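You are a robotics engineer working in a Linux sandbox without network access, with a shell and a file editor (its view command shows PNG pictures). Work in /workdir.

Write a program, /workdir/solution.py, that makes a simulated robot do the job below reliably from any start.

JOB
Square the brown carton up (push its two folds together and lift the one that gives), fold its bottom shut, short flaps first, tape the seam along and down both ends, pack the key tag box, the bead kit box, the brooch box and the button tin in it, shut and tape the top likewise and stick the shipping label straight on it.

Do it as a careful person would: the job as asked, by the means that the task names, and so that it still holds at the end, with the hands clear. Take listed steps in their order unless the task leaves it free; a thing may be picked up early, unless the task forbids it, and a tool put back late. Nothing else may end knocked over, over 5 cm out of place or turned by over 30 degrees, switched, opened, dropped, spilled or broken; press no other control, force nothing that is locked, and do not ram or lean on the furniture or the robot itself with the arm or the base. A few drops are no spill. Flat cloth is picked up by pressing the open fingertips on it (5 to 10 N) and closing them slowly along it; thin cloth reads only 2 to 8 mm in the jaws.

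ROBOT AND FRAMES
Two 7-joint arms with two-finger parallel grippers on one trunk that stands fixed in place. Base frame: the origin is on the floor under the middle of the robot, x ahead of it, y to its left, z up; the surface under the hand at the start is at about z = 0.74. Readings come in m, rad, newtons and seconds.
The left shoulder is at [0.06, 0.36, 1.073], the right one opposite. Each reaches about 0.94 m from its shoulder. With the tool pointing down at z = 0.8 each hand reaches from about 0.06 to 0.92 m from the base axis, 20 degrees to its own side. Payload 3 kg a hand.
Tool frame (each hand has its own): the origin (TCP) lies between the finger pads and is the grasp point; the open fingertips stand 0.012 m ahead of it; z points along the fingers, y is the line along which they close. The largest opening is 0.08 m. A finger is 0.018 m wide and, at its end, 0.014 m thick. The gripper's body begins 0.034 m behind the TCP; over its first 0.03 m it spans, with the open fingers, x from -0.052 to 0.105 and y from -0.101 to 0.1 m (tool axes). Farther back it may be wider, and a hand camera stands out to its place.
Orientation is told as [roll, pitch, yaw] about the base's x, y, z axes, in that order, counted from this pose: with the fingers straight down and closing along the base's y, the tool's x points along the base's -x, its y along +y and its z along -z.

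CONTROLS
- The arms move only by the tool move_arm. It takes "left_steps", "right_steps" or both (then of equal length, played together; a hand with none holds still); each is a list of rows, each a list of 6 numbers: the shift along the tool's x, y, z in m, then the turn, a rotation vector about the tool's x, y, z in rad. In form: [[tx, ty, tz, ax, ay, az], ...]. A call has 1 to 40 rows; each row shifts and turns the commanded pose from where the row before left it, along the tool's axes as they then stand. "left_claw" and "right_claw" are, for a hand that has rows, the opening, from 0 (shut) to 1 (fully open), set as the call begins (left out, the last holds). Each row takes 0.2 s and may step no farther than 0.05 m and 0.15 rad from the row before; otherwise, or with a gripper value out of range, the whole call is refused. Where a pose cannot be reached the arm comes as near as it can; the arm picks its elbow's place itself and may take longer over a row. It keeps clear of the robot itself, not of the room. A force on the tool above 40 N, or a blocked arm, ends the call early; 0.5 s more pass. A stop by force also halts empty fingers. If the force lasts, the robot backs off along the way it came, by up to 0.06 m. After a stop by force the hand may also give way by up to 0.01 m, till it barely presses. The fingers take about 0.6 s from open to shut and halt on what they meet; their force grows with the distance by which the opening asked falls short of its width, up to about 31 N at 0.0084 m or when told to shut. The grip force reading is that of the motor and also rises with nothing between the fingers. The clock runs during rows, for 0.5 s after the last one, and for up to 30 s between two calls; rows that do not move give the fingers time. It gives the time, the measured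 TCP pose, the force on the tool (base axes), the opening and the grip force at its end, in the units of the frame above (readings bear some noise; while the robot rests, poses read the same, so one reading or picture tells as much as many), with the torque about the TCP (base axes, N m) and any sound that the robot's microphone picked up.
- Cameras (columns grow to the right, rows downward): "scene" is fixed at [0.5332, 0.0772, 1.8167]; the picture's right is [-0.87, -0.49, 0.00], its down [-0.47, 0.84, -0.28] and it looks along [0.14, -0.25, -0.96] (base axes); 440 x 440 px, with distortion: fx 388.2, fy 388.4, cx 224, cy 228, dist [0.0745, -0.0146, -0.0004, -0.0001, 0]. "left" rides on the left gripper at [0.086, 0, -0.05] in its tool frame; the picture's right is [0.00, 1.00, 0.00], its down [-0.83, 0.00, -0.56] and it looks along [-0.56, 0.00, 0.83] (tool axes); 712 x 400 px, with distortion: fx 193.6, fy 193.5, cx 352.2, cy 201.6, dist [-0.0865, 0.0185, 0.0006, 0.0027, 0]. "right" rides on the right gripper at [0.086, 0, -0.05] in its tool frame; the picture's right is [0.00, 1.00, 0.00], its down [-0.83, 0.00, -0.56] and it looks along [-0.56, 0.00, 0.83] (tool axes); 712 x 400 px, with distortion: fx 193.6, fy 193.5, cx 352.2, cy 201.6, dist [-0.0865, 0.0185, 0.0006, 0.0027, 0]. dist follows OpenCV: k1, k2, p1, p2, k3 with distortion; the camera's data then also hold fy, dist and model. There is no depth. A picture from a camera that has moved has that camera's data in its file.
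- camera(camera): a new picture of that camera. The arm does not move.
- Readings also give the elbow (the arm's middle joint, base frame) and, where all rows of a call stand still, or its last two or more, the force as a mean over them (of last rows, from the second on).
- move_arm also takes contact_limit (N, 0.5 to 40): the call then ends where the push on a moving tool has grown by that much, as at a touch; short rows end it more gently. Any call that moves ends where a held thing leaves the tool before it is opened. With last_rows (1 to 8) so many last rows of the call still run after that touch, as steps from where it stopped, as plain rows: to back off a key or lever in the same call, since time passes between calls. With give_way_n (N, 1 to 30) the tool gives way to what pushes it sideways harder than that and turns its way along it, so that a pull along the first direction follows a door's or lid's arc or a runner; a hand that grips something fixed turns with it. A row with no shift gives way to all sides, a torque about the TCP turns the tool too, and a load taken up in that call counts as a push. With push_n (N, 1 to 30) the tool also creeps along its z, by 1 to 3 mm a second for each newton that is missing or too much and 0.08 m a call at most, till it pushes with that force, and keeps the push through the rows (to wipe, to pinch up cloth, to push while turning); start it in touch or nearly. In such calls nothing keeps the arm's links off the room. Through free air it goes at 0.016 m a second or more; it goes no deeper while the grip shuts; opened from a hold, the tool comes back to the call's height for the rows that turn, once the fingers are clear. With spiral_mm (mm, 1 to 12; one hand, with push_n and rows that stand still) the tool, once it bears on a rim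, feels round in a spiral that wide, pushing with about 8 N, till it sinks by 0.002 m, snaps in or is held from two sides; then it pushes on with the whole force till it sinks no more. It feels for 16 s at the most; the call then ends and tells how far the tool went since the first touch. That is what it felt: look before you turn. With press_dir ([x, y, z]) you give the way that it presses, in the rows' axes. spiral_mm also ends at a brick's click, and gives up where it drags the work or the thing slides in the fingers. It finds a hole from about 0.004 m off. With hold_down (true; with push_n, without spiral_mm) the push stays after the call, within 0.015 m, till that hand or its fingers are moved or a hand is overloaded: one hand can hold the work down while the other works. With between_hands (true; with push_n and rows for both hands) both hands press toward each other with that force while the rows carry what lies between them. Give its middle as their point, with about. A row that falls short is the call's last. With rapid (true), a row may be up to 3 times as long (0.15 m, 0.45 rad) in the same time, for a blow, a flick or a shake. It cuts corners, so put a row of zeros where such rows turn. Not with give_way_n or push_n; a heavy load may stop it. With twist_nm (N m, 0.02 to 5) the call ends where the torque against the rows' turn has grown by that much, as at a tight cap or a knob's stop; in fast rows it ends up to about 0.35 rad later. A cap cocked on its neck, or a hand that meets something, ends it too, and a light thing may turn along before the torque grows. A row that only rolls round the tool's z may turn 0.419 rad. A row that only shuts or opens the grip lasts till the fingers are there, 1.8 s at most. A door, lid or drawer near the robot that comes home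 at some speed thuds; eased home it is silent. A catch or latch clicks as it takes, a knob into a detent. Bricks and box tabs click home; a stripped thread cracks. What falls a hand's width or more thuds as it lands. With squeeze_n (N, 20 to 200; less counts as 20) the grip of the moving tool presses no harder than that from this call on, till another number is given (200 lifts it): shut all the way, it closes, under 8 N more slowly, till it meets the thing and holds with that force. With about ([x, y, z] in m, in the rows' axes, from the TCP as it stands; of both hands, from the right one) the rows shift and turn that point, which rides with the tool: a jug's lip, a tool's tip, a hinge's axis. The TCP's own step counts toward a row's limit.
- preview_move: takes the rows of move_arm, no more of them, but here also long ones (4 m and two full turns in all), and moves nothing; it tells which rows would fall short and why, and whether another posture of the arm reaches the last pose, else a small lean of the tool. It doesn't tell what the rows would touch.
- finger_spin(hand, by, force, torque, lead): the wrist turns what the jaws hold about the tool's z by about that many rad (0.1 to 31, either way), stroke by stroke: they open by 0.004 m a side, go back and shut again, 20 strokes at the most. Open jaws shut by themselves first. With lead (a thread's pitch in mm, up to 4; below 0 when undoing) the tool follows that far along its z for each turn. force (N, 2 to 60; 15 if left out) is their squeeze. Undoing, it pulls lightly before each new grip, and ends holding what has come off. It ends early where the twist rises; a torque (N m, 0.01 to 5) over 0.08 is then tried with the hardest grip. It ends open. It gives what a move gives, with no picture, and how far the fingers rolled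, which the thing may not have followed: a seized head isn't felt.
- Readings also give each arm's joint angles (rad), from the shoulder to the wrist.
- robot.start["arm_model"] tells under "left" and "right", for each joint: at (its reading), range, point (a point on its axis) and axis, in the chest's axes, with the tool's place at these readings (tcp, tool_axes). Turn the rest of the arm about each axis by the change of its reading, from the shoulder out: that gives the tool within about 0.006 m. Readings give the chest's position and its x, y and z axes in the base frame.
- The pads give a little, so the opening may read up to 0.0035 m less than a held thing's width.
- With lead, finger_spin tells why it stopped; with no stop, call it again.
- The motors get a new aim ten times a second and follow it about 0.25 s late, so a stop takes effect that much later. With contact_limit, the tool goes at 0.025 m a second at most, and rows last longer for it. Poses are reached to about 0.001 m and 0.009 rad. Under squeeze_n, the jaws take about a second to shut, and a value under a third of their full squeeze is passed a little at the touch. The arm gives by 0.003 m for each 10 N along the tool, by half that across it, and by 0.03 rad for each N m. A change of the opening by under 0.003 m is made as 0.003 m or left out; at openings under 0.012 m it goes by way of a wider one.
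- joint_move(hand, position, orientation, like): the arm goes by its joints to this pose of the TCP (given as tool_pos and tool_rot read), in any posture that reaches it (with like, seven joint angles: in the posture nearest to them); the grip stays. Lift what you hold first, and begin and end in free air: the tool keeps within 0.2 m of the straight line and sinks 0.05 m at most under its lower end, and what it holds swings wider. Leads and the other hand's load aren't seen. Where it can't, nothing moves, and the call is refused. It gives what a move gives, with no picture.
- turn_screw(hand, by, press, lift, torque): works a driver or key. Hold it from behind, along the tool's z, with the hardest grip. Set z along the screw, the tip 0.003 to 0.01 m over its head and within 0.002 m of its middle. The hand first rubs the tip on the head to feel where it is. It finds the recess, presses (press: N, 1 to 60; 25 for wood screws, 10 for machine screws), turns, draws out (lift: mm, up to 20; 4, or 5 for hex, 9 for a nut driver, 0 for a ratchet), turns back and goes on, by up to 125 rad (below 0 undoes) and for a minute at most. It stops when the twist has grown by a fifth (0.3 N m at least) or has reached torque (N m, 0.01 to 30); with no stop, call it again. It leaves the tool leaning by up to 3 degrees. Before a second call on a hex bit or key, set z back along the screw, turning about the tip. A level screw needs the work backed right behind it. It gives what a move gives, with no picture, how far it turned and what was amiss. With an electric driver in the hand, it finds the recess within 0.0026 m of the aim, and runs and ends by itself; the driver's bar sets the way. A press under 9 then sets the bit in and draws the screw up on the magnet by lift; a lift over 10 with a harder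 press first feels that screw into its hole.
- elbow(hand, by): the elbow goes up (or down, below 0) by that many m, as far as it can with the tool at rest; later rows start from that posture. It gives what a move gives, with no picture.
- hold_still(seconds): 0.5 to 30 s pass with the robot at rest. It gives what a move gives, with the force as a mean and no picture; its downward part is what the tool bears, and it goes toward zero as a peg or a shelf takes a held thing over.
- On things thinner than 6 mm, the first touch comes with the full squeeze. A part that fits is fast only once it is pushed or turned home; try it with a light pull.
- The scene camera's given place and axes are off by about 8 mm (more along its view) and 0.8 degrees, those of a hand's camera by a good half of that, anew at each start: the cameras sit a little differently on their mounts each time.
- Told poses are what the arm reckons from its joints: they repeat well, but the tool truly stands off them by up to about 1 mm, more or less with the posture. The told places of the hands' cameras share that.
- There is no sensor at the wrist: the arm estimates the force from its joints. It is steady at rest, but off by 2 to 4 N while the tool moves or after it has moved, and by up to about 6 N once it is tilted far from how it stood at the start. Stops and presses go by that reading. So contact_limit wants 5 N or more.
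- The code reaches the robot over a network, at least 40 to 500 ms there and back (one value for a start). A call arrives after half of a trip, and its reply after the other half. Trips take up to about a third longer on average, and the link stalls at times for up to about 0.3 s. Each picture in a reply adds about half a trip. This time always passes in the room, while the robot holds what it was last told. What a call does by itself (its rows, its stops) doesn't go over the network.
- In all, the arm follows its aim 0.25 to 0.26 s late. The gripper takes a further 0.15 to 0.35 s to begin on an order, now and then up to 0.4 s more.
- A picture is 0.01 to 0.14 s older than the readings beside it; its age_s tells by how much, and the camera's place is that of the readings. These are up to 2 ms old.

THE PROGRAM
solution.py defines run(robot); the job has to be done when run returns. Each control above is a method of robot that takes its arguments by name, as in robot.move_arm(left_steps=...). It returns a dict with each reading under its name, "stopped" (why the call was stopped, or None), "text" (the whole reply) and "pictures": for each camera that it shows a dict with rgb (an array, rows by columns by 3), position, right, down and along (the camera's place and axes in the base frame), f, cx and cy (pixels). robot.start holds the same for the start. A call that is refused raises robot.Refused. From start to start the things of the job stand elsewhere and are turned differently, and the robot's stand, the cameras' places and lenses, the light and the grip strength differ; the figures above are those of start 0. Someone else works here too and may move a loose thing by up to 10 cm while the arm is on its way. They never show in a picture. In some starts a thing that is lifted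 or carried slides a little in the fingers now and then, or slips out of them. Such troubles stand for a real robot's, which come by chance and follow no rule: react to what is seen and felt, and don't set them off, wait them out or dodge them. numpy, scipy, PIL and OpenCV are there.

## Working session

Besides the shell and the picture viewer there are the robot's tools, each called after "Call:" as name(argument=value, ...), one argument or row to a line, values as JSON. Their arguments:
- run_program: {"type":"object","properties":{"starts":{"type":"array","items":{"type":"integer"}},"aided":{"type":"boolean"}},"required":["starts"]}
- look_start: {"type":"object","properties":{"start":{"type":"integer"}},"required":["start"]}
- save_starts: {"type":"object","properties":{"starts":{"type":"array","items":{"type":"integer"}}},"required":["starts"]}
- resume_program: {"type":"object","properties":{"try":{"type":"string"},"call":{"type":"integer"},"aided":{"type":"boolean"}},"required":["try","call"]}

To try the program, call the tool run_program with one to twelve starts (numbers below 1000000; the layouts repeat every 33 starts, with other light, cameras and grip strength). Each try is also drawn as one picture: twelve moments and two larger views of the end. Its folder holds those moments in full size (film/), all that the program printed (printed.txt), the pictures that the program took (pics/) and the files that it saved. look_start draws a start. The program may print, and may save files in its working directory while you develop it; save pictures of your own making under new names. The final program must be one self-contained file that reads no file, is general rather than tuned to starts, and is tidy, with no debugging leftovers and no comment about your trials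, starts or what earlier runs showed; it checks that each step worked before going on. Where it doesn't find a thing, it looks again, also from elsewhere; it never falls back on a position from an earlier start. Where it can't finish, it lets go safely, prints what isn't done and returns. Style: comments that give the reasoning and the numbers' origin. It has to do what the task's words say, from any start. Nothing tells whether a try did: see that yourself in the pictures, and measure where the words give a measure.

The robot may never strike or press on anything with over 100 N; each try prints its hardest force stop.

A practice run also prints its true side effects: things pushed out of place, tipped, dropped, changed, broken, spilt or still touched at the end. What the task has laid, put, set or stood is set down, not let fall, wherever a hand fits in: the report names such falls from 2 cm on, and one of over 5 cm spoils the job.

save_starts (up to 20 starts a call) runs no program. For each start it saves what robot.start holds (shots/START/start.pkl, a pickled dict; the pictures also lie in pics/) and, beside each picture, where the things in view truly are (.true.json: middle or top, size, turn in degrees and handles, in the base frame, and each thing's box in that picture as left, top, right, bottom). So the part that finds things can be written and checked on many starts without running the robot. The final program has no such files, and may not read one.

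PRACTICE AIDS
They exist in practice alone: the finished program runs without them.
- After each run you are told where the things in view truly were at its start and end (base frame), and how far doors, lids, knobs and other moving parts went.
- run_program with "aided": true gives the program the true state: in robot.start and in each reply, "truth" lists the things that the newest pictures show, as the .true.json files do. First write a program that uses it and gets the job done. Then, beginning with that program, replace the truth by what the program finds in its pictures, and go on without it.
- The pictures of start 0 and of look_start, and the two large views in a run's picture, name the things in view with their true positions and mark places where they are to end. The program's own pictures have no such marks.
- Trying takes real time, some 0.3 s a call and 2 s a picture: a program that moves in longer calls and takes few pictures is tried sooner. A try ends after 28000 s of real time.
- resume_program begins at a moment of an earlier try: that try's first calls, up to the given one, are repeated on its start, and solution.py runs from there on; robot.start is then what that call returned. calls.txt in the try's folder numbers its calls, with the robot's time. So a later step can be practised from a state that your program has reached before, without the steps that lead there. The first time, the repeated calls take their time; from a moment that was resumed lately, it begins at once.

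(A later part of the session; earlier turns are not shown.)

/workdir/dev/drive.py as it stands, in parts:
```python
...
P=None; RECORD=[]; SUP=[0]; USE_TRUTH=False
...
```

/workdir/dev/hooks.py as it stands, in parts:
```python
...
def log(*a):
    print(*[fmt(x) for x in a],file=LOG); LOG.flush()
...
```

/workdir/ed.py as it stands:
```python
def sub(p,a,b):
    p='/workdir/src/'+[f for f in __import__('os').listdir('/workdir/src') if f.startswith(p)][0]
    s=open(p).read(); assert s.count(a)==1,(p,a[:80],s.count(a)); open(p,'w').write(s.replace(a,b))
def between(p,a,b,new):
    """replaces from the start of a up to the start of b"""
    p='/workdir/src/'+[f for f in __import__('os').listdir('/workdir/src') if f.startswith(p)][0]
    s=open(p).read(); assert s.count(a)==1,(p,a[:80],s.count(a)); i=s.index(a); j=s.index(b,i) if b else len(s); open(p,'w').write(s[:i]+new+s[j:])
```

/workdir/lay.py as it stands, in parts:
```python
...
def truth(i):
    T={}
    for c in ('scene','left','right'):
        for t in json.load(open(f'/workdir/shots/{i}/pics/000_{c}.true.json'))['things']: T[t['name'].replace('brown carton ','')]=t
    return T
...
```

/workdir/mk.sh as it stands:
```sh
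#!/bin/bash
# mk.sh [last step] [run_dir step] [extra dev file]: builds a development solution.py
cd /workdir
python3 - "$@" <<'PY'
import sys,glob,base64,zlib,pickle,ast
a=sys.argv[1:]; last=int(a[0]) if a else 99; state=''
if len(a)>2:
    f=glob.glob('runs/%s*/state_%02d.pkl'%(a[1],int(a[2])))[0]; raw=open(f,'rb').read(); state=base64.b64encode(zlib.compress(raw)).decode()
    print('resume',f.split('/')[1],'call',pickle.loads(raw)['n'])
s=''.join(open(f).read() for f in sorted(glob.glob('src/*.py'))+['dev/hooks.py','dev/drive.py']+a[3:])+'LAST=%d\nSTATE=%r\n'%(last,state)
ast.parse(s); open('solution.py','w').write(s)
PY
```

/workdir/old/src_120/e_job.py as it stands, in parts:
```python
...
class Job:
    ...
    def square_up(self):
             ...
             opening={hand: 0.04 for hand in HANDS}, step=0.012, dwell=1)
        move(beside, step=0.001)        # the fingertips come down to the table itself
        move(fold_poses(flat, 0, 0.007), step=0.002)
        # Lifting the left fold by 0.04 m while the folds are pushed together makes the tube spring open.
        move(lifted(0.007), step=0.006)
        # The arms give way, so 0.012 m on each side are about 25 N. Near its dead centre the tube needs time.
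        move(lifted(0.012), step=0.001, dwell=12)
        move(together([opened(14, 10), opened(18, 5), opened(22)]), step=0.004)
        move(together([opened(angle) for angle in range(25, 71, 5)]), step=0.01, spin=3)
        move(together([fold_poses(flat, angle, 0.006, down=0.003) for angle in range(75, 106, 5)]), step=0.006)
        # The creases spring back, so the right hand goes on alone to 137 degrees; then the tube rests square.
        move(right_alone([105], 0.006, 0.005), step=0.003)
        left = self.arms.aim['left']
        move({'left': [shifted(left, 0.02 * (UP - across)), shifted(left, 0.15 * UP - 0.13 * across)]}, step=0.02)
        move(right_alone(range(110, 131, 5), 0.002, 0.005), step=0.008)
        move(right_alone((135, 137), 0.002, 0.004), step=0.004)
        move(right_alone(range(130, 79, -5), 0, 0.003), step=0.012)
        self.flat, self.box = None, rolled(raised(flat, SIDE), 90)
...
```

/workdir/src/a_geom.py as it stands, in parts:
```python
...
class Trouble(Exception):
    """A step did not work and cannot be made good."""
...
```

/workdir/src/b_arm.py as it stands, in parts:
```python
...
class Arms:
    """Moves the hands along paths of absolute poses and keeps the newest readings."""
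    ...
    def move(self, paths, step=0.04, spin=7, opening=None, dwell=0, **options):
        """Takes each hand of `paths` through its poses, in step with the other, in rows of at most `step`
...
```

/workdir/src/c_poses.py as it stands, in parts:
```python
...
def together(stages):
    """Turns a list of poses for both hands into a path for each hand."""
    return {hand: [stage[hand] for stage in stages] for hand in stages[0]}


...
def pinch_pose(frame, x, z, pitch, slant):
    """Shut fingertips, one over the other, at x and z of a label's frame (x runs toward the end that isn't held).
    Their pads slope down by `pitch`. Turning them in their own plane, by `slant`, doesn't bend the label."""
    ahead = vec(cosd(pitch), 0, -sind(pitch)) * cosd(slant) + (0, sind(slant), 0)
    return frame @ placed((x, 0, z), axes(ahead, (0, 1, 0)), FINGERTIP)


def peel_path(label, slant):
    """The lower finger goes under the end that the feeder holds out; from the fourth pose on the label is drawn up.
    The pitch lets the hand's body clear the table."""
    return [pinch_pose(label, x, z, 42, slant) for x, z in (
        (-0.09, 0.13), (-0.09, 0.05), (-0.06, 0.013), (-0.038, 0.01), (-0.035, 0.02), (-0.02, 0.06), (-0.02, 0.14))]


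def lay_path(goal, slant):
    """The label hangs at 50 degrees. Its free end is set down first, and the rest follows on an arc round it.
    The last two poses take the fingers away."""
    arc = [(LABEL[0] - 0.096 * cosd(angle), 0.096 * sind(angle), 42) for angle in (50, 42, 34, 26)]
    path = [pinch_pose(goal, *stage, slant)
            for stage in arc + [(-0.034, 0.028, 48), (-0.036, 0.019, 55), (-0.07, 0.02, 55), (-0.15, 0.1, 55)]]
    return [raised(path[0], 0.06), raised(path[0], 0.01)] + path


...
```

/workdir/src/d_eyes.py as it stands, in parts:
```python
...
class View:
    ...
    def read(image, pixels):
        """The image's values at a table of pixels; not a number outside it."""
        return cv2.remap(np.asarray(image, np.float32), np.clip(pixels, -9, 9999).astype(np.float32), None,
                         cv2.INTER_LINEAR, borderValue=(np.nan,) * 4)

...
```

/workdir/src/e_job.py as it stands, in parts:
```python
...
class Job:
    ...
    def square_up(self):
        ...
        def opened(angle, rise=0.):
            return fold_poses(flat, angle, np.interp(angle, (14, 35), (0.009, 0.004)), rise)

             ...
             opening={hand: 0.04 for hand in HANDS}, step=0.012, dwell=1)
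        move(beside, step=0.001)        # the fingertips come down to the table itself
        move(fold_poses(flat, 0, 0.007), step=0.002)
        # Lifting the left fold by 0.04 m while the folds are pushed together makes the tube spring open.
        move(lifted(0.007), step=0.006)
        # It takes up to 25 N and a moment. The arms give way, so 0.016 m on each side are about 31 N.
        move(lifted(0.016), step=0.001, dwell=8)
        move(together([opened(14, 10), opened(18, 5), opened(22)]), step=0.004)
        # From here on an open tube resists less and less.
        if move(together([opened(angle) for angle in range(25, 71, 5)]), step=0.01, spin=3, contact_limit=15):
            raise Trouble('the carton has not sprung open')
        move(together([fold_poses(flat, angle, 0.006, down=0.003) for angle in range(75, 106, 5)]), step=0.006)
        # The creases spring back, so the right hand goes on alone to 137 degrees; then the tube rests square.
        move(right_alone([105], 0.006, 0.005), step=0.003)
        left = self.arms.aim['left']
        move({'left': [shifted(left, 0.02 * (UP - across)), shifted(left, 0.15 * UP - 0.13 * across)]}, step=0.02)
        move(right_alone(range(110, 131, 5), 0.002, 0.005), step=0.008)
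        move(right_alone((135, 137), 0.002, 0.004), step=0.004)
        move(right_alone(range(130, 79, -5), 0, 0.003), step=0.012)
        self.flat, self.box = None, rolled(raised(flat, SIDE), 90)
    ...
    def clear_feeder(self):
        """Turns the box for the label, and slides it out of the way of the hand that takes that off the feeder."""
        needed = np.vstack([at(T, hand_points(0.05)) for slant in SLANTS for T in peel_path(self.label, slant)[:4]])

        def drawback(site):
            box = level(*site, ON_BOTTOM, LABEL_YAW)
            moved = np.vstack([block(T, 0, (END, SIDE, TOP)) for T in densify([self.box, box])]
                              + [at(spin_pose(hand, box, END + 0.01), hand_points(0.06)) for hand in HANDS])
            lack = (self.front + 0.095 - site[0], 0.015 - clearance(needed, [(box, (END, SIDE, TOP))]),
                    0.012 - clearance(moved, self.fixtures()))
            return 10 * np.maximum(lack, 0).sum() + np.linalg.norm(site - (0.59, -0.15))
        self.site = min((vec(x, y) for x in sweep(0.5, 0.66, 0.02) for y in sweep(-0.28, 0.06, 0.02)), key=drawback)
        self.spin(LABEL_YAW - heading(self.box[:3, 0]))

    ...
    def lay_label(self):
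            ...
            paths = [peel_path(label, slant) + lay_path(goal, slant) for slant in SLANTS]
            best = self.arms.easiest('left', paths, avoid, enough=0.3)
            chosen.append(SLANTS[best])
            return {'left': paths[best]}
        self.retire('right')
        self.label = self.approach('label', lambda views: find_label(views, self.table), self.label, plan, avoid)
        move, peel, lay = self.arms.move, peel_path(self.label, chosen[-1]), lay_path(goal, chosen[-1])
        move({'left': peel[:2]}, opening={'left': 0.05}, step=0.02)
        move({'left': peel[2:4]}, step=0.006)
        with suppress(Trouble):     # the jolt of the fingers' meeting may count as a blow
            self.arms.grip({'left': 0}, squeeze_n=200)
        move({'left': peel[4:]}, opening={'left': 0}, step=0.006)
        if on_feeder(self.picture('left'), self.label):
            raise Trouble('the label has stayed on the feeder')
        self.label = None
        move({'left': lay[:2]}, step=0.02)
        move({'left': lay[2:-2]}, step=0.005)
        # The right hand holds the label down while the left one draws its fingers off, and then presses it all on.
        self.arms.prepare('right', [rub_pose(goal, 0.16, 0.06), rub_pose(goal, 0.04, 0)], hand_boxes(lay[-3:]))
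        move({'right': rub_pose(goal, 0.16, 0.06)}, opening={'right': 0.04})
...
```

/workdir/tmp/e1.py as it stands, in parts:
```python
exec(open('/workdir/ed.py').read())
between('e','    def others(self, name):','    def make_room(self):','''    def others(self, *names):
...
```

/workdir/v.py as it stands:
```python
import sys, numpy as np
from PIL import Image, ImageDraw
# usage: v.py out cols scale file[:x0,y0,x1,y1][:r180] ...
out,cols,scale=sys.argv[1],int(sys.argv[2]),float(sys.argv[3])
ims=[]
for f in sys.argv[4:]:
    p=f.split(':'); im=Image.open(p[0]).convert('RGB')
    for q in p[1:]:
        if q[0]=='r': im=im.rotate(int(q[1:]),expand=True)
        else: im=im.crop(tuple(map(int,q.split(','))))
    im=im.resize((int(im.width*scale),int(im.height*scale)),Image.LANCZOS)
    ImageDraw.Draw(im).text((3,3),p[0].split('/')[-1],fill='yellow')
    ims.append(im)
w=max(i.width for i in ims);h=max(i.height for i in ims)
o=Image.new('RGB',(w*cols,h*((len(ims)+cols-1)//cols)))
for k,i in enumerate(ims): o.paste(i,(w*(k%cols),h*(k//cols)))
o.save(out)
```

```bash
cd /workdir; cat > dev/lab.py <<'E'
_mv=Arms.move; ON=[0]
def mv(self,paths,*a,**k):
    if ON[0] and 'left' in paths and isinstance(paths['left'],list) and len(paths['left'])==6:
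        for T in paths['left']: mv(self,{'left':T},*a,**k)
        return False
    r=_mv(self,paths,*a,**k)
    if ON[0] and 'left' in paths and ON[0]<14:
        ON[0]+=1; P.camera(camera='left'); t=P.truth.get('shipping label'); log('   pic',P.n,'aim',np.round(self.aim['left'][:3,3],4),'shipping label' in P.fresh and (t['centre'],t['yaw'],t['tilt']))
    return r
Arms.move=mv
_of=on_feeder
def on_feeder(*a):
    ON[0]=1; return _of(*a)
GIVE_UP=1
E
./mk.sh 99 130_start31 10 dev/lab.py
```

```text
resume 130_start31 call 734
```

Call:
resume_program(
  try="130_start31",
  call=734,
  aided=true,
)

```text
start 31: the program ran to its end; ended at 1679 s after 68 calls; force stops 1, the hardest at 40 N; side effects: none; picture: runs/131_start31/film.png
truly, at the start (base frame, m): brown carton middle [0.633, -0.201, 0.742], turned -91.0 degrees; key tag box middle [0.527, 0.025, 0.754], turned 155.0 degrees; brown carton inside top [0.588, -0.2, 0.818], turned -91.0 degrees; bead kit box middle [0.646, -0.035, 0.757], turned -170.0 degrees; brooch box middle [0.589, 0.158, 0.756], turned 76.0 degrees; button tin middle [0.512, 0.135, 0.754], turned -170.0 degrees; shipping label middle [0.772, 0.032, 0.815], turned -118.0 degrees; brown carton back wall middle [0.63, -0.35, 0.751], turned to 178.0 degrees (shut 90.0, open 0.0); brown carton back bottom flap middle [0.542, -0.349, 0.751], turned to 0.0 degrees (shut 90.0, open 0.0); brown carton left wall middle [0.634, -0.166, 0.748], turned to 2.0 degrees (shut 90.0, open 0.0); brown carton back top flap middle [0.719, -0.352, 0.751], turned to 0.0 degrees (shut 90.0, open 0.0); brown carton front bottom flap middle [0.544, -0.199, 0.742], turned to 0.0 degrees (shut 90.0, open 0.0); brown carton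 left bottom flap middle [0.549, -0.164, 0.748], turned to 0.0 degrees (shut 90.0, open 0.0); brown carton front top flap middle [0.722, -0.202, 0.742], turned to 0.0 degrees (shut 90.0, open 0.0); brown carton left top flap middle [0.718, -0.167, 0.748], turned to 0.0 degrees (shut 90.0, open 0.0); label feeder middle [0.795, 0.02, 0.777], turned -118.0 degrees
truly, at the end (base frame, m): brown carton middle [0.628, -0.077, 0.792], turned -39.0 degrees; shipping label middle [0.558, -0.159, 0.845], turned -129.0 degrees
truly, parts that move: brown carton back wall turns from 90 (shut) to 0 (open) degrees: 178 at the start, 45 to 178 on the way, 91 at the end; brown carton back bottom flap turns from 90 (shut) to 0 (open) degrees: 0 at the start, -1.4 to 90.3 on the way, 90 at the end; brown carton left wall turns from 90 (shut) to 0 (open) degrees: 2 at the start, 2 to 135 on the way, 89 at the end; brown carton back top flap turns from 90 (shut) to 0 (open) degrees: 0 at the start, -1.6 to 90.3 on the way, 90.2 at the end; brown carton front bottom flap turns from 90 (shut) to 0 (open) degrees: 0 at the start, 0 to 90.3 on the way, 90 at the end; brown carton left bottom flap turns from 90 (shut) to 0 (open) degrees: 0 at the start, 0 to 148.7 on the way, 89.7 at the end; brown carton front top flap turns from 90 (shut) to 0 (open) degrees: 0 at the start, -127.4 to 90.3 on the way, 90.2 at the end; brown carton left top flap turns from 90 (shut) to 0 (open) degrees: 0 at the start, 0 to 145.2 on the way, 89.9 at the end
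```

```bash
cd /workdir; sed 's/ q\[[^]]*\]//g' runs/131_start31/log.txt | sed -n '/SEE.*label/,$p' | cut -c1-150 | head -50; ls runs/131_start31/pics/*.png | tail -16
```

```text
  SEE#756 label at [0.773 0.03 -27.192] e 0.9 -1.8 0.8 s0.94
#757 t1607  L [0.684 0.073 0.872] F[1.7 -1.5 0.8] w0.0500 
#758 t1610  L [0.731 0.049 0.833] F[-0.5 -1.8 -0.9] w0.0500 
#759 t1612  L [0.732 0.048 0.836] F[4.3 -3.6 5.5] w0.0005 
#760 t1617  L [0.747 0.042 0.962] F[0.4 -1.6 -1.4] w0.0005 
  CHECK#761 on_feeder False 0.36
#762 t1621  L [0.55 -0.16 0.936] F[2.9 -0.7 -0.2] w0.0005 
   pic 763 aim [0.549 -0.159 0.9374] ([0.576, -0.175, 0.897], -129.0, 52)
#764 t1622  L [0.55 -0.159 0.926] F[2 -1 0.6] w0.0005 
   pic 765 aim [0.549 -0.159 0.9274] ([0.577, -0.175, 0.887], -129.0, 51)
#766 t1624  L [0.543 -0.153 0.917] F[2 -1.2 1.6] w0.0005 
   pic 767 aim [0.5415 -0.153 0.9181] ([0.574, -0.172, 0.883], -129.0, 44)
#768 t1625  L [0.536 -0.147 0.906] F[2 -1.7 1.1] w0.0005 
   pic 769 aim [0.5351 -0.1478 0.9075] ([0.57, -0.169, 0.878], -129.0, 36)
#770 t1626  L [0.53 -0.144 0.894] F[3 -1 0.8] w0.0005 
   pic 771 aim [0.5299 -0.1436 0.8959] ([0.567, -0.167, 0.872], -129.0, 28)
#772 t1628  L [0.528 -0.141 0.882] F[2.6 -1.5 -0.3] w0.0005 
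   pic 773 aim [0.5269 -0.1411 0.8827] ([0.565, -0.165, 0.865], -129.0, 17)
#774 t1629  L [0.527 -0.141 0.873] F[1.6 0.9 0.9] w0.0005 
   pic 775 aim [0.5262 -0.1406 0.8746] ([0.564, -0.165, 0.861], -129.0, 3)
#776 t1632  R [0.65 -0.265 1.1] F[0.6 -0.2 -0.2] w0.0800 
#777 t1634  R [0.682 -0.264 0.92] F[-0.7 -1.7 -0.9] w0.0400 
#778 t1638  R [0.589 -0.188 0.865] F[1.1 -3.4 0.7] w0.0400 
#779 t1638  R [0.589 -0.189 0.865] F[1.7 -3.4 0.7] w0.0400 
#780 t1640  R [0.589 -0.189 0.862] F[0.3 -2.5 -1.3] w0.0400 
#781 t1641  R [0.589 -0.188 0.86] F[-0.3 -2.9 1.4] w0.0400 
#782 t1642  R [0.59 -0.188 0.86] F[-2.3 -3.3 9.2] w0.0400 
#783 t1643  R [0.59 -0.188 0.86] F[-1.6 -3.5 7.2] w0.0400 
#784 t1645  L [0.527 -0.14 0.873] F[1.1 -1.3 -0.4] w0.0125 
   pic 785 aim [0.5262 -0.1406 0.8746] ([0.562, -0.163, 0.859], -129.0, 1)
#786 t1648  L [0.501 -0.119 0.874] F[2 -3 0] w0.0125 
   pic 787 aim [0.4998 -0.1192 0.8756] ([0.558, -0.159, 0.845], -129.0, 1)
#788 t1650  L [0.438 -0.068 0.954] F[2.2 -2.1 -0.6] w0.0125 
   pic 789 aim [0.4377 -0.0688 0.9556] ([0.558, -0.159, 0.845], -129.0, 0)
#790 t1652  L [0.438 -0.068 1.099] F[1.8 -2.4 -1.1] w0.0125 
   pic 791 aim [0.4377 -0.0688 1.1] ([0.558, -0.159, 0.845], -129.0, 0)
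#792 t1658 joint_move L [0.395 0.289 1.16] F[1.3 -2.6 -0.3] w0.0125 
#793 t1659  L [0.395 0.29 1.161] F[0.5 -3.3 -0.6] w0.0800 
   pic 794 aim [0.395 0.29 1.16] ([0.558, -0.159, 0.845], -129.0, 0)
#795 t1668  R [0.534 -0.144 0.86] F[-2 -5.3 6.9] w0.0403 
#796 t1671  R [0.521 -0.133 0.872] F[1.6 -1.8 -1.4] w0.0400 
#797 t1674  R [0.583 -0.324 1.107] F[0.2 -1.3 -1.6] w0.0400 
#798 t1676  R [0.582 -0.324 1.107] F[0.8 -1.5 -2.6] w0.0800 
  SEE#800 box at [0.581 -0.138 -39.22] skew -3 flaps [85 90 89 90] e 1.0 -0.8 -0.9 s0.75 true z0.792 [90 90 90 90] walls [89 91 89]
  CHECK#800 find_stuck_label off [-0.004 0.001] 0.3 s0.72
#801 t1679  R [0.395 -0.571 1.16] F[-0.6 -2.7 -0.6] w0.0800 
#802 t1679  R [0.395 -0.57 1.16] F[0.6 -1.9 -1] w0.0800 
DONE t1679
runs/131_start31/pics/819_left.png
runs/131_start31/pics/824_left.png
runs/131_start31/pics/826_left.png
runs/131_start31/pics/828_left.png
runs/131_start31/pics/830_left.png
runs/131_start31/pics/832_left.png
runs/131_start31/pics/834_left.png
runs/131_start31/pics/836_left.png
runs/131_start31/pics/838_left.png
runs/131_start31/pics/848_left.png
runs/131_start31/pics/850_left.png
runs/131_start31/pics/852_left.png
runs/131_start31/pics/854_left.png
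runs/131_start31/pics/858_left.png
runs/131_start31/pics/863_right.png
runs/131_start31/pics/864_left.png
```

```bash
cd /workdir; P=runs/131_start31/pics; python3 v.py tmp/a.png 4 1.5 $(for n in 824 826 828 830 834 836 838 848 850; do echo $P/${n}_left.png:230,110,490,340; done) runs/130_start31/pics/821_left.png:230,110,490,340; sed -n '754,790p' runs/130_start31/calls.txt | tr '\n' ';'
```

```text
754 1609.6 s camera;755 1611.4 s move_arm;756 1614.4 s move_arm;757 1615.8 s move_arm;758 1621.2 s move_arm;759 1621.3 s camera;760 1625.5 s move_arm;761 1629.4 s move_arm;762 1632.9 s move_arm;763 1634.5 s move_arm;764 1637.8 s move_arm;765 1638.8 s move_arm;766 1640.0 s move_arm;767 1641.2 s move_arm;768 1642.4 s move_arm;769 1643.6 s move_arm;770 1645.0 s move_arm;771 1647.4 s move_arm;772 1649.6 s move_arm;773 1651.2 s move_arm;774 1656.2 s joint_move;775 1658.0 s move_arm;776 1666.6 s move_arm;777 1670.1 s move_arm;778 1673.5 s move_arm;779 1674.7 s move_arm;780 1674.8 s camera;781 1674.9 s camera;782 1678.2 s move_arm;783 1679.8 s move_arm;784 1679.9 s camera;785 1680.8 s move_arm;786 1686.0 s joint_move;787 1688.5 s move_arm;788 1689.3 s move_arm;789 1689.3 s camera;790 1689.5 s camera;
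```

View /workdir/tmp/a.png

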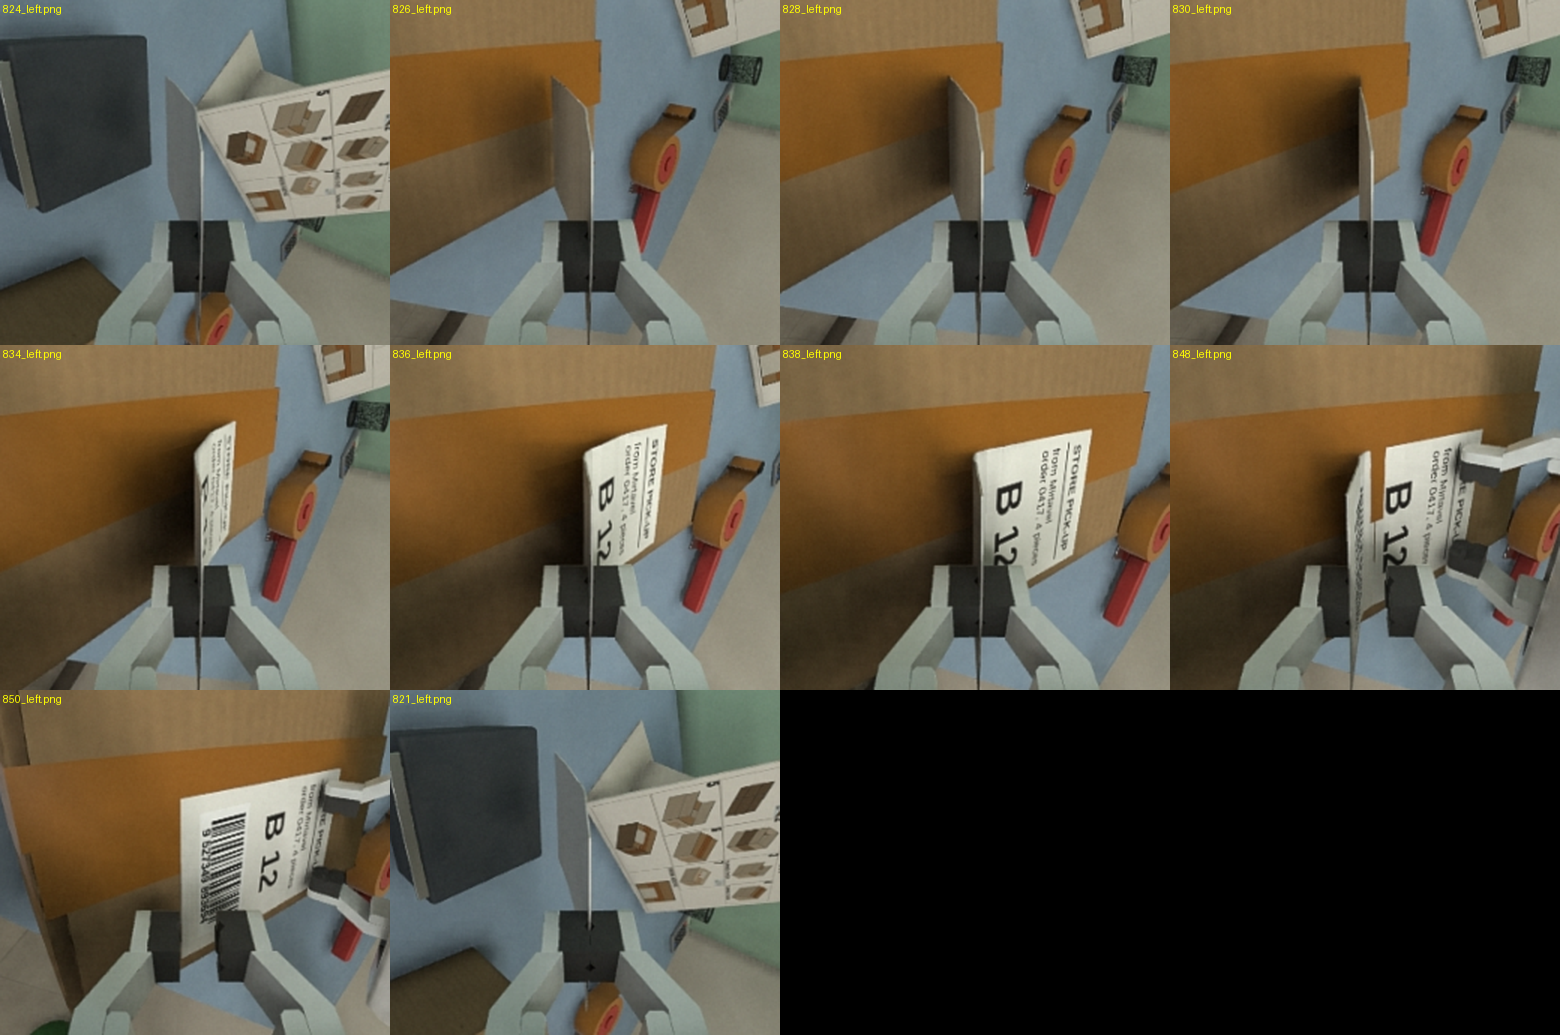

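```bash
cd /workdir; python3 - <<'E'
exec(open('/workdir/ed.py').read())
between('c','def peel_path','def lay_path','''def peel_path(label, slant):
    """The lower finger goes under the end that the feeder holds out, and lifts it. The fingers shut at the fifth
    pose, where their pads line up with the place at which the label bends, 0.038 m from its end. Then it is drawn
    up. The pitch lets the hand's body clear the table."""
    return [pinch_pose(label, x, z, 42, slant) for x, z in (
        (-0.09, 0.13), (-0.09, 0.05), (-0.06, 0.013), (-0.038, 0.01), (-0.034, 0.015), (-0.02, 0.06), (-0.02, 0.14))]


''')
sub('e',"move({'left': peel[2:4]}, step=0.006)","move({'left': peel[2:5]}, step=0.006)")
sub('e',"move({'left': peel[4:]}, opening","move({'left': peel[5:]}, opening")
sub('e',"for T in peel_path(self.label, slant)[:4]]","for T in peel_path(self.label, slant)[:5]]")
sub('e',"""        # From here on an open tube resists less and less.
        if move(together([opened(angle) for angle in range(25, 71, 5)]), step=0.01, spin=3, contact_limit=15):
            raise Trouble('the carton has not sprung open')
""","""        move(together([opened(angle) for angle in range(25, 71, 5)]), step=0.01, spin=3)
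""")
E
cat ed.py; grep -n "def peel_path" -B3 -A12 src/c_poses.py; ./mk.sh 99 130_start31 10 dev/lab.py
```

```text
def sub(p,a,b):
    p='/workdir/src/'+[f for f in __import__('os').listdir('/workdir/src') if f.startswith(p)][0]
    s=open(p).read(); assert s.count(a)==1,(p,a[:80],s.count(a)); open(p,'w').write(s.replace(a,b))
def between(p,a,b,new):
    """replaces from the start of a up to the start of b"""
    p='/workdir/src/'+[f for f in __import__('os').listdir('/workdir/src') if f.startswith(p)][0]
    s=open(p).read(); assert s.count(a)==1,(p,a[:80],s.count(a)); i=s.index(a); j=s.index(b,i) if b else len(s); open(p,'w').write(s[:i]+new+s[j:])
188-    return frame @ placed((x, 0, z), axes(ahead, (0, 1, 0)), FINGERTIP)
189-
190-
191:def peel_path(label, slant):
192-    """The lower finger goes under the end that the feeder holds out, and lifts it. The fingers shut at the fifth
193-    pose, where their pads line up with the place at which the label bends, 0.038 m from its end. Then it is drawn
194-    up. The pitch lets the hand's body clear the table."""
195-    return [pinch_pose(label, x, z, 42, slant) for x, z in (
196-        (-0.09, 0.13), (-0.09, 0.05), (-0.06, 0.013), (-0.038, 0.01), (-0.034, 0.015), (-0.02, 0.06), (-0.02, 0.14))]
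197-
198-
199-def lay_path(goal, slant):
200-    """The label hangs at 50 degrees. Its free end is set down first, and the rest follows on an arc round it.
201-    The last two poses take the fingers away."""
202-    arc = [(LABEL[0] - 0.096 * cosd(angle), 0.096 * sind(angle), 42) for angle in (50, 42, 34, 26)]
203-    path = [pinch_pose(goal, *stage, slant)
resume 130_start31 call 734
```

Call:
resume_program(
  try="130_start31",
  call=734,
  aided=true,
)

```text
start 31: the program ran to its end; ended at 1679 s after 67 calls; force stops 0; side effects: none; picture: runs/132_start31/film.png
truly, at the start (base frame, m): brown carton middle [0.633, -0.201, 0.742], turned -91.0 degrees; key tag box middle [0.527, 0.025, 0.754], turned 155.0 degrees; brown carton inside top [0.588, -0.2, 0.818], turned -91.0 degrees; bead kit box middle [0.646, -0.035, 0.757], turned -170.0 degrees; brooch box middle [0.589, 0.158, 0.756], turned 76.0 degrees; button tin middle [0.512, 0.135, 0.754], turned -170.0 degrees; shipping label middle [0.772, 0.032, 0.815], turned -118.0 degrees; brown carton back wall middle [0.63, -0.35, 0.751], turned to 178.0 degrees (shut 90.0, open 0.0); brown carton back bottom flap middle [0.542, -0.349, 0.751], turned to 0.0 degrees (shut 90.0, open 0.0); brown carton left wall middle [0.634, -0.166, 0.748], turned to 2.0 degrees (shut 90.0, open 0.0); brown carton back top flap middle [0.719, -0.352, 0.751], turned to 0.0 degrees (shut 90.0, open 0.0); brown carton front bottom flap middle [0.544, -0.199, 0.742], turned to 0.0 degrees (shut 90.0, open 0.0); brown carton left bottom flap middle [0.549, -0.164, 0.748], turned to 0.0 degrees (shut 90.0, open 0.0); brown carton front top flap middle [0.722, -0.202, 0.742], turned to 0.0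 degrees (shut 90.0, open 0.0); brown carton left top flap middle [0.718, -0.167, 0.748], turned to 0.0 degrees (shut 90.0, open 0.0); label feeder middle [0.795, 0.02, 0.777], turned -118.0 degrees
truly, at the end (base frame, m): brown carton middle [0.627, -0.078, 0.792], turned -39.0 degrees; shipping label middle [0.557, -0.16, 0.845], turned -130.0 degrees
truly, parts that move: brown carton back wall turns from 90 (shut) to 0 (open) degrees: 178 at the start, 91 to 178 on the way, 91 at the end; brown carton back bottom flap turns from 90 (shut) to 0 (open) degrees: 0 at the start, 0 to 0 on the way, 0 at the end; brown carton left wall turns from 90 (shut) to 0 (open) degrees: 2 at the start, 2 to 89 on the way, 89 at the end; brown carton back top flap turns from 90 (shut) to 0 (open) degrees: 0 at the start, 0 to 90.3 on the way, 90.3 at the end; brown carton front bottom flap turns from 90 (shut) to 0 (open) degrees: 0 at the start, 0 to 0 on the way, 0 at the end; brown carton left bottom flap turns from 90 (shut) to 0 (open) degrees: 0 at the start, 0 to 0 on the way, 0 at the end; brown carton front top flap turns from 90 (shut) to 0 (open) degrees: 0 at the start, 0 to 90.3 on the way, 90.2 at the end; brown carton left top flap turns from 90 (shut) to 0 (open) degrees: 0 at the start, 0 to 90 on the way, 90 at the end
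```

```bash
cd /workdir; sed 's/ q\[[^]]*\]//g' runs/132_start31/log.txt | sed -n '/SEE.*label/,$p' | cut -c1-150 | head -20; grep stuck runs/132_start31/log.txt; grep -B6 -A8 "FAILED" runs/130_start29/log.txt | cut -c1-200
```

```text
  SEE#756 label at [0.773 0.03 -27.209] e 0.8 -1.9 0.8 s0.94
#757 t1607  L [0.684 0.073 0.873] F[1.7 -1.2 1.1] w0.0500 
#758 t1611  L [0.734 0.047 0.837] F[-2 0.8 -2] w0.0505 
#759 t1612  L [0.735 0.047 0.838] F[2 -3.5 -0.6] w0.0005 
#760 t1617  L [0.747 0.041 0.962] F[0.7 -1.7 -1.4] w0.0005 
  CHECK#761 on_feeder False 0.34
#762 t1621  L [0.55 -0.16 0.937] F[1.9 0.1 0.4] w0.0005 
   pic 763 aim [0.5487 -0.1591 0.9374] ([0.576, -0.175, 0.898], -129.0, 52)
#764 t1622  L [0.55 -0.16 0.926] F[1.5 -1.2 0.6] w0.0005 
   pic 765 aim [0.5487 -0.1591 0.9274] ([0.577, -0.175, 0.888], -129.0, 52)
#766 t1624  L [0.542 -0.154 0.917] F[2.4 -1.4 1.3] w0.0005 
   pic 767 aim [0.5412 -0.1531 0.9181] ([0.573, -0.172, 0.883], -129.0, 44)
#768 t1625  L [0.536 -0.149 0.906] F[3.3 -1.7 0.8] w0.0005 
   pic 769 aim [0.5348 -0.1479 0.9075] ([0.569, -0.17, 0.878], -129.0, 36)
#770 t1626  L [0.531 -0.144 0.895] F[3.3 -1.3 1.3] w0.0005 
   pic 771 aim [0.5296 -0.1437 0.8959] ([0.567, -0.167, 0.872], -129.0, 28)
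#772 t1628  L [0.527 -0.142 0.881] F[2.9 -2.5 -0.2] w0.0005 
   pic 773 aim [0.5266 -0.1412 0.8827] ([0.564, -0.165, 0.866], -129.0, 18)
#774 t1629  L [0.527 -0.141 0.873] F[1.2 -0.3 0.7] w0.0005 
   pic 775 aim [0.5259 -0.1407 0.8746] ([0.563, -0.165, 0.862], -129.0, 4)
  CHECK#799 find_stuck_label off [-0.004 0.001] 0.2 s0.72
#274 t611  L [0.455 0.04 1.18] F[0.2 1.9 1] w0.0796 q[0.02 -0.42 0.56 2.26 0.43 0.96 -0.59] R [0.557 -0.293 1.181] F[0.7 -0.2 -0.4] w0.0801 q[-0 -0.21 0.01 2.04 0.36 1.32 -1.64] 
  SEE#276 box at [0.556 -0.108 -51.797] skew 1 flaps [87 87 91 90] e -3.0 2.2 1.3 s0.60 true z0.866 [90 90 90 90] walls [89 91 89]
#277 t613  R [0.557 -0.293 1.181] F[0.7 -0.2 -0.4] w0.0801 q[-0 -0.21 0.01 2.04 0.36 1.32 -1.64] 
#278 t618 joint_move R [0.745 -0.524 1.1] F[0.1 0.1 -1.4] w0.0801 q[0.62 0.56 -1.14 1.67 1.03 1.08 1.85] 
#279 t619  L [0.455 0.04 1.18] F[-0.6 1.9 1.8] w0.0796 q[0.02 -0.42 0.56 2.26 0.43 0.96 -0.59] 
  REFUSED joint_move it found no way there; nothing moved
FAILED taping the bottom Hindered('the left arm finds no way') swing:328 < prepare:388 < tape:1694 < watched:2157
  TRUTH#281  bbf=90 bw=91 fbf=90 lbf=90 lw=89 rbf=90 rtf=0 rw=89 carton [0.621, -0.064, 0.866] yaw 128.0 tilt 90 gun [0.775, -0.489, 0.769] yaw 27.0 tilt 0
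#282 t621  L [0.451 0.042 1.18] F[1.3 1.8 0.9] w0.0796 q[0.02 -0.44 0.55 2.27 0.44 0.96 -0.59] 
#283 t622  R [0.745 -0.524 1.1] F[0.3 0.5 -1.4] w0.0801 q[0.62 0.56 -1.14 1.67 1.03 1.08 1.85] 
#284 t627 joint_move R [0.556 -0.29 1.18] F[1.5 -1 -1.3] w0.0801 q[1.45 -0.7 -1.13 2.05 -0.31 1.3 -1.13] 
#285 t628  L [0.451 0.042 1.18] F[1.4 2.2 1.1] w0.0796 q[0.02 -0.44 0.55 2.27 0.44 0.96 -0.59] R [0.556 -0.291 1.18] F[1.4 -1 -1.3] w0.0801 q[1.45 -0.7 -1.13 2.05 -0.31 1.3 -1.13] 
  SEE#287 box at [0.556 -0.108 -51.658] skew 1 flaps [86 87 91 90] e -2.7 1.7 1.5 s0.63 true z0.866 [90 90 90 90] walls [89 91 89]
  CHECK#287 taped -1 True share 1.00
  CHECK#287 taped 1 False share 0.23
```

```bash
cd /workdir; grep -c REFUSED runs/1[123]*/log.txt | grep -v ":0"; for R in runs/118_* runs/121_* runs/129_* runs/130_*; do grep -B2 -A2 REFUSED $R/log.txt | cut -c1-135 | sed 's/ F\[[^]]*\] w[0-9.]*//g'; done | head -70
```

```text
runs/115_start24/log.txt:3
runs/120_start11/log.txt:1
runs/121_start8/log.txt:4
runs/129_start14/log.txt:2
runs/130_start29/log.txt:1
#83 t156 joint_move L [0.439 -0.157 1.1] q[-0.06 1.25 1.81 1.55 -1.25 1.81 -3.05] 
#84 t159  R [0.561 -0.349 1.1] q[-1.64 0.71 1.9 2.13 -0.68 1.34 -1.09] 
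  REFUSED joint_move it found no way there; nothing moved
#86 t160  R [0.561 -0.349 1.1] q[-1.64 0.7 1.9 2.13 -0.68 1.34 -1.09] 
  REFUSED joint_move it found no way there; nothing moved
FAILED squaring the carton up Hindered('the right arm finds no way') swing:327 < prepare:387 < prepare_all:397 < approach:1151 < square
  TRUTH#88  bbf=0 btf=0 bw=174 fbf=0 lbf=0 lw=6 rbf=-0 rtf=-0 rw=6 carton [0.546, -0.075, 0.742] yaw -87.0 tilt 0
--
#96 t174 joint_move L [0.438 -0.157 1.1] q[0.29 0.35 0.76 1.63 -0.25 1.26 -3.52] 
#97 t176  R [0.56 -0.35 1.1] q[-1.65 0.7 1.91 2.13 -0.66 1.34 -1.09] 
  REFUSED joint_move it found no way there; nothing moved
#99 t177  R [0.56 -0.349 1.1] q[-1.65 0.69 1.91 2.13 -0.66 1.34 -1.09] 
  REFUSED joint_move it found no way there; nothing moved
FAILED squaring the carton up Hindered('the right arm finds no way') swing:327 < prepare:387 < prepare_all:397 < approach:1151 < square
  TRUTH#101  bbf=0 btf=0 bw=174 fbf=0 lbf=0 lw=6 rbf=-0 rtf=-0 rw=6 carton [0.546, -0.075, 0.742] yaw -87.0 tilt 0
#118 t266  L [0.455 0.02 1.179] q[-0.07 -0.41 0.67 2.22 0.46 0.96 -0.58] 
#119 t267  R [0.609 -0.294 1.1] q[-1.11 0.37 0.95 2.01 1.04 1.49 0.95] 
  REFUSED joint_move it found no way there; nothing moved
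#121 t268  R [0.609 -0.294 1.1] q[-1.11 0.37 0.95 2.01 1.04 1.49 0.94] 
#122 t273 joint_move R [0.455 -0.28 1.18] q[1.17 -1.01 -0.79 2.45 -0.55 1.2 -0.28] 
--
#362 t816  R [0.56 -0.312 1.18] q[1.65 -1.07 -1.14 2 -0.66 1.49 -0.9] 
#363 t817  L [0.581 -0.02 1.099] q[-0.47 0.67 1.28 1.64 -0.22 1.23 -1.38] 
  REFUSED joint_move it found no way there; nothing moved
#365 t818  L [0.581 -0.02 1.099] q[-0.47 0.67 1.28 1.64 -0.22 1.23 -1.38] 
#366 t823 joint_move L [0.455 0.02 1.18] q[1.91 -0.68 -1 2.2 -0.64 1.04 0.2] 
#278 t618 joint_move R [0.745 -0.524 1.1] q[0.62 0.56 -1.14 1.67 1.03 1.08 1.85] 
#279 t619  L [0.455 0.04 1.18] q[0.02 -0.42 0.56 2.26 0.43 0.96 -0.59] 
  REFUSED joint_move it found no way there; nothing moved
FAILED taping the bottom Hindered('the left arm finds no way') swing:328 < prepare:388 < tape:1694 < watched:2157
  TRUTH#281  bbf=90 bw=91 fbf=90 lbf=90 lw=89 rbf=90 rtf=0 rw=89 carton [0.621, -0.064, 0.866] yaw 128.0 tilt 90 gun [0.775, -0.489, 0.
```

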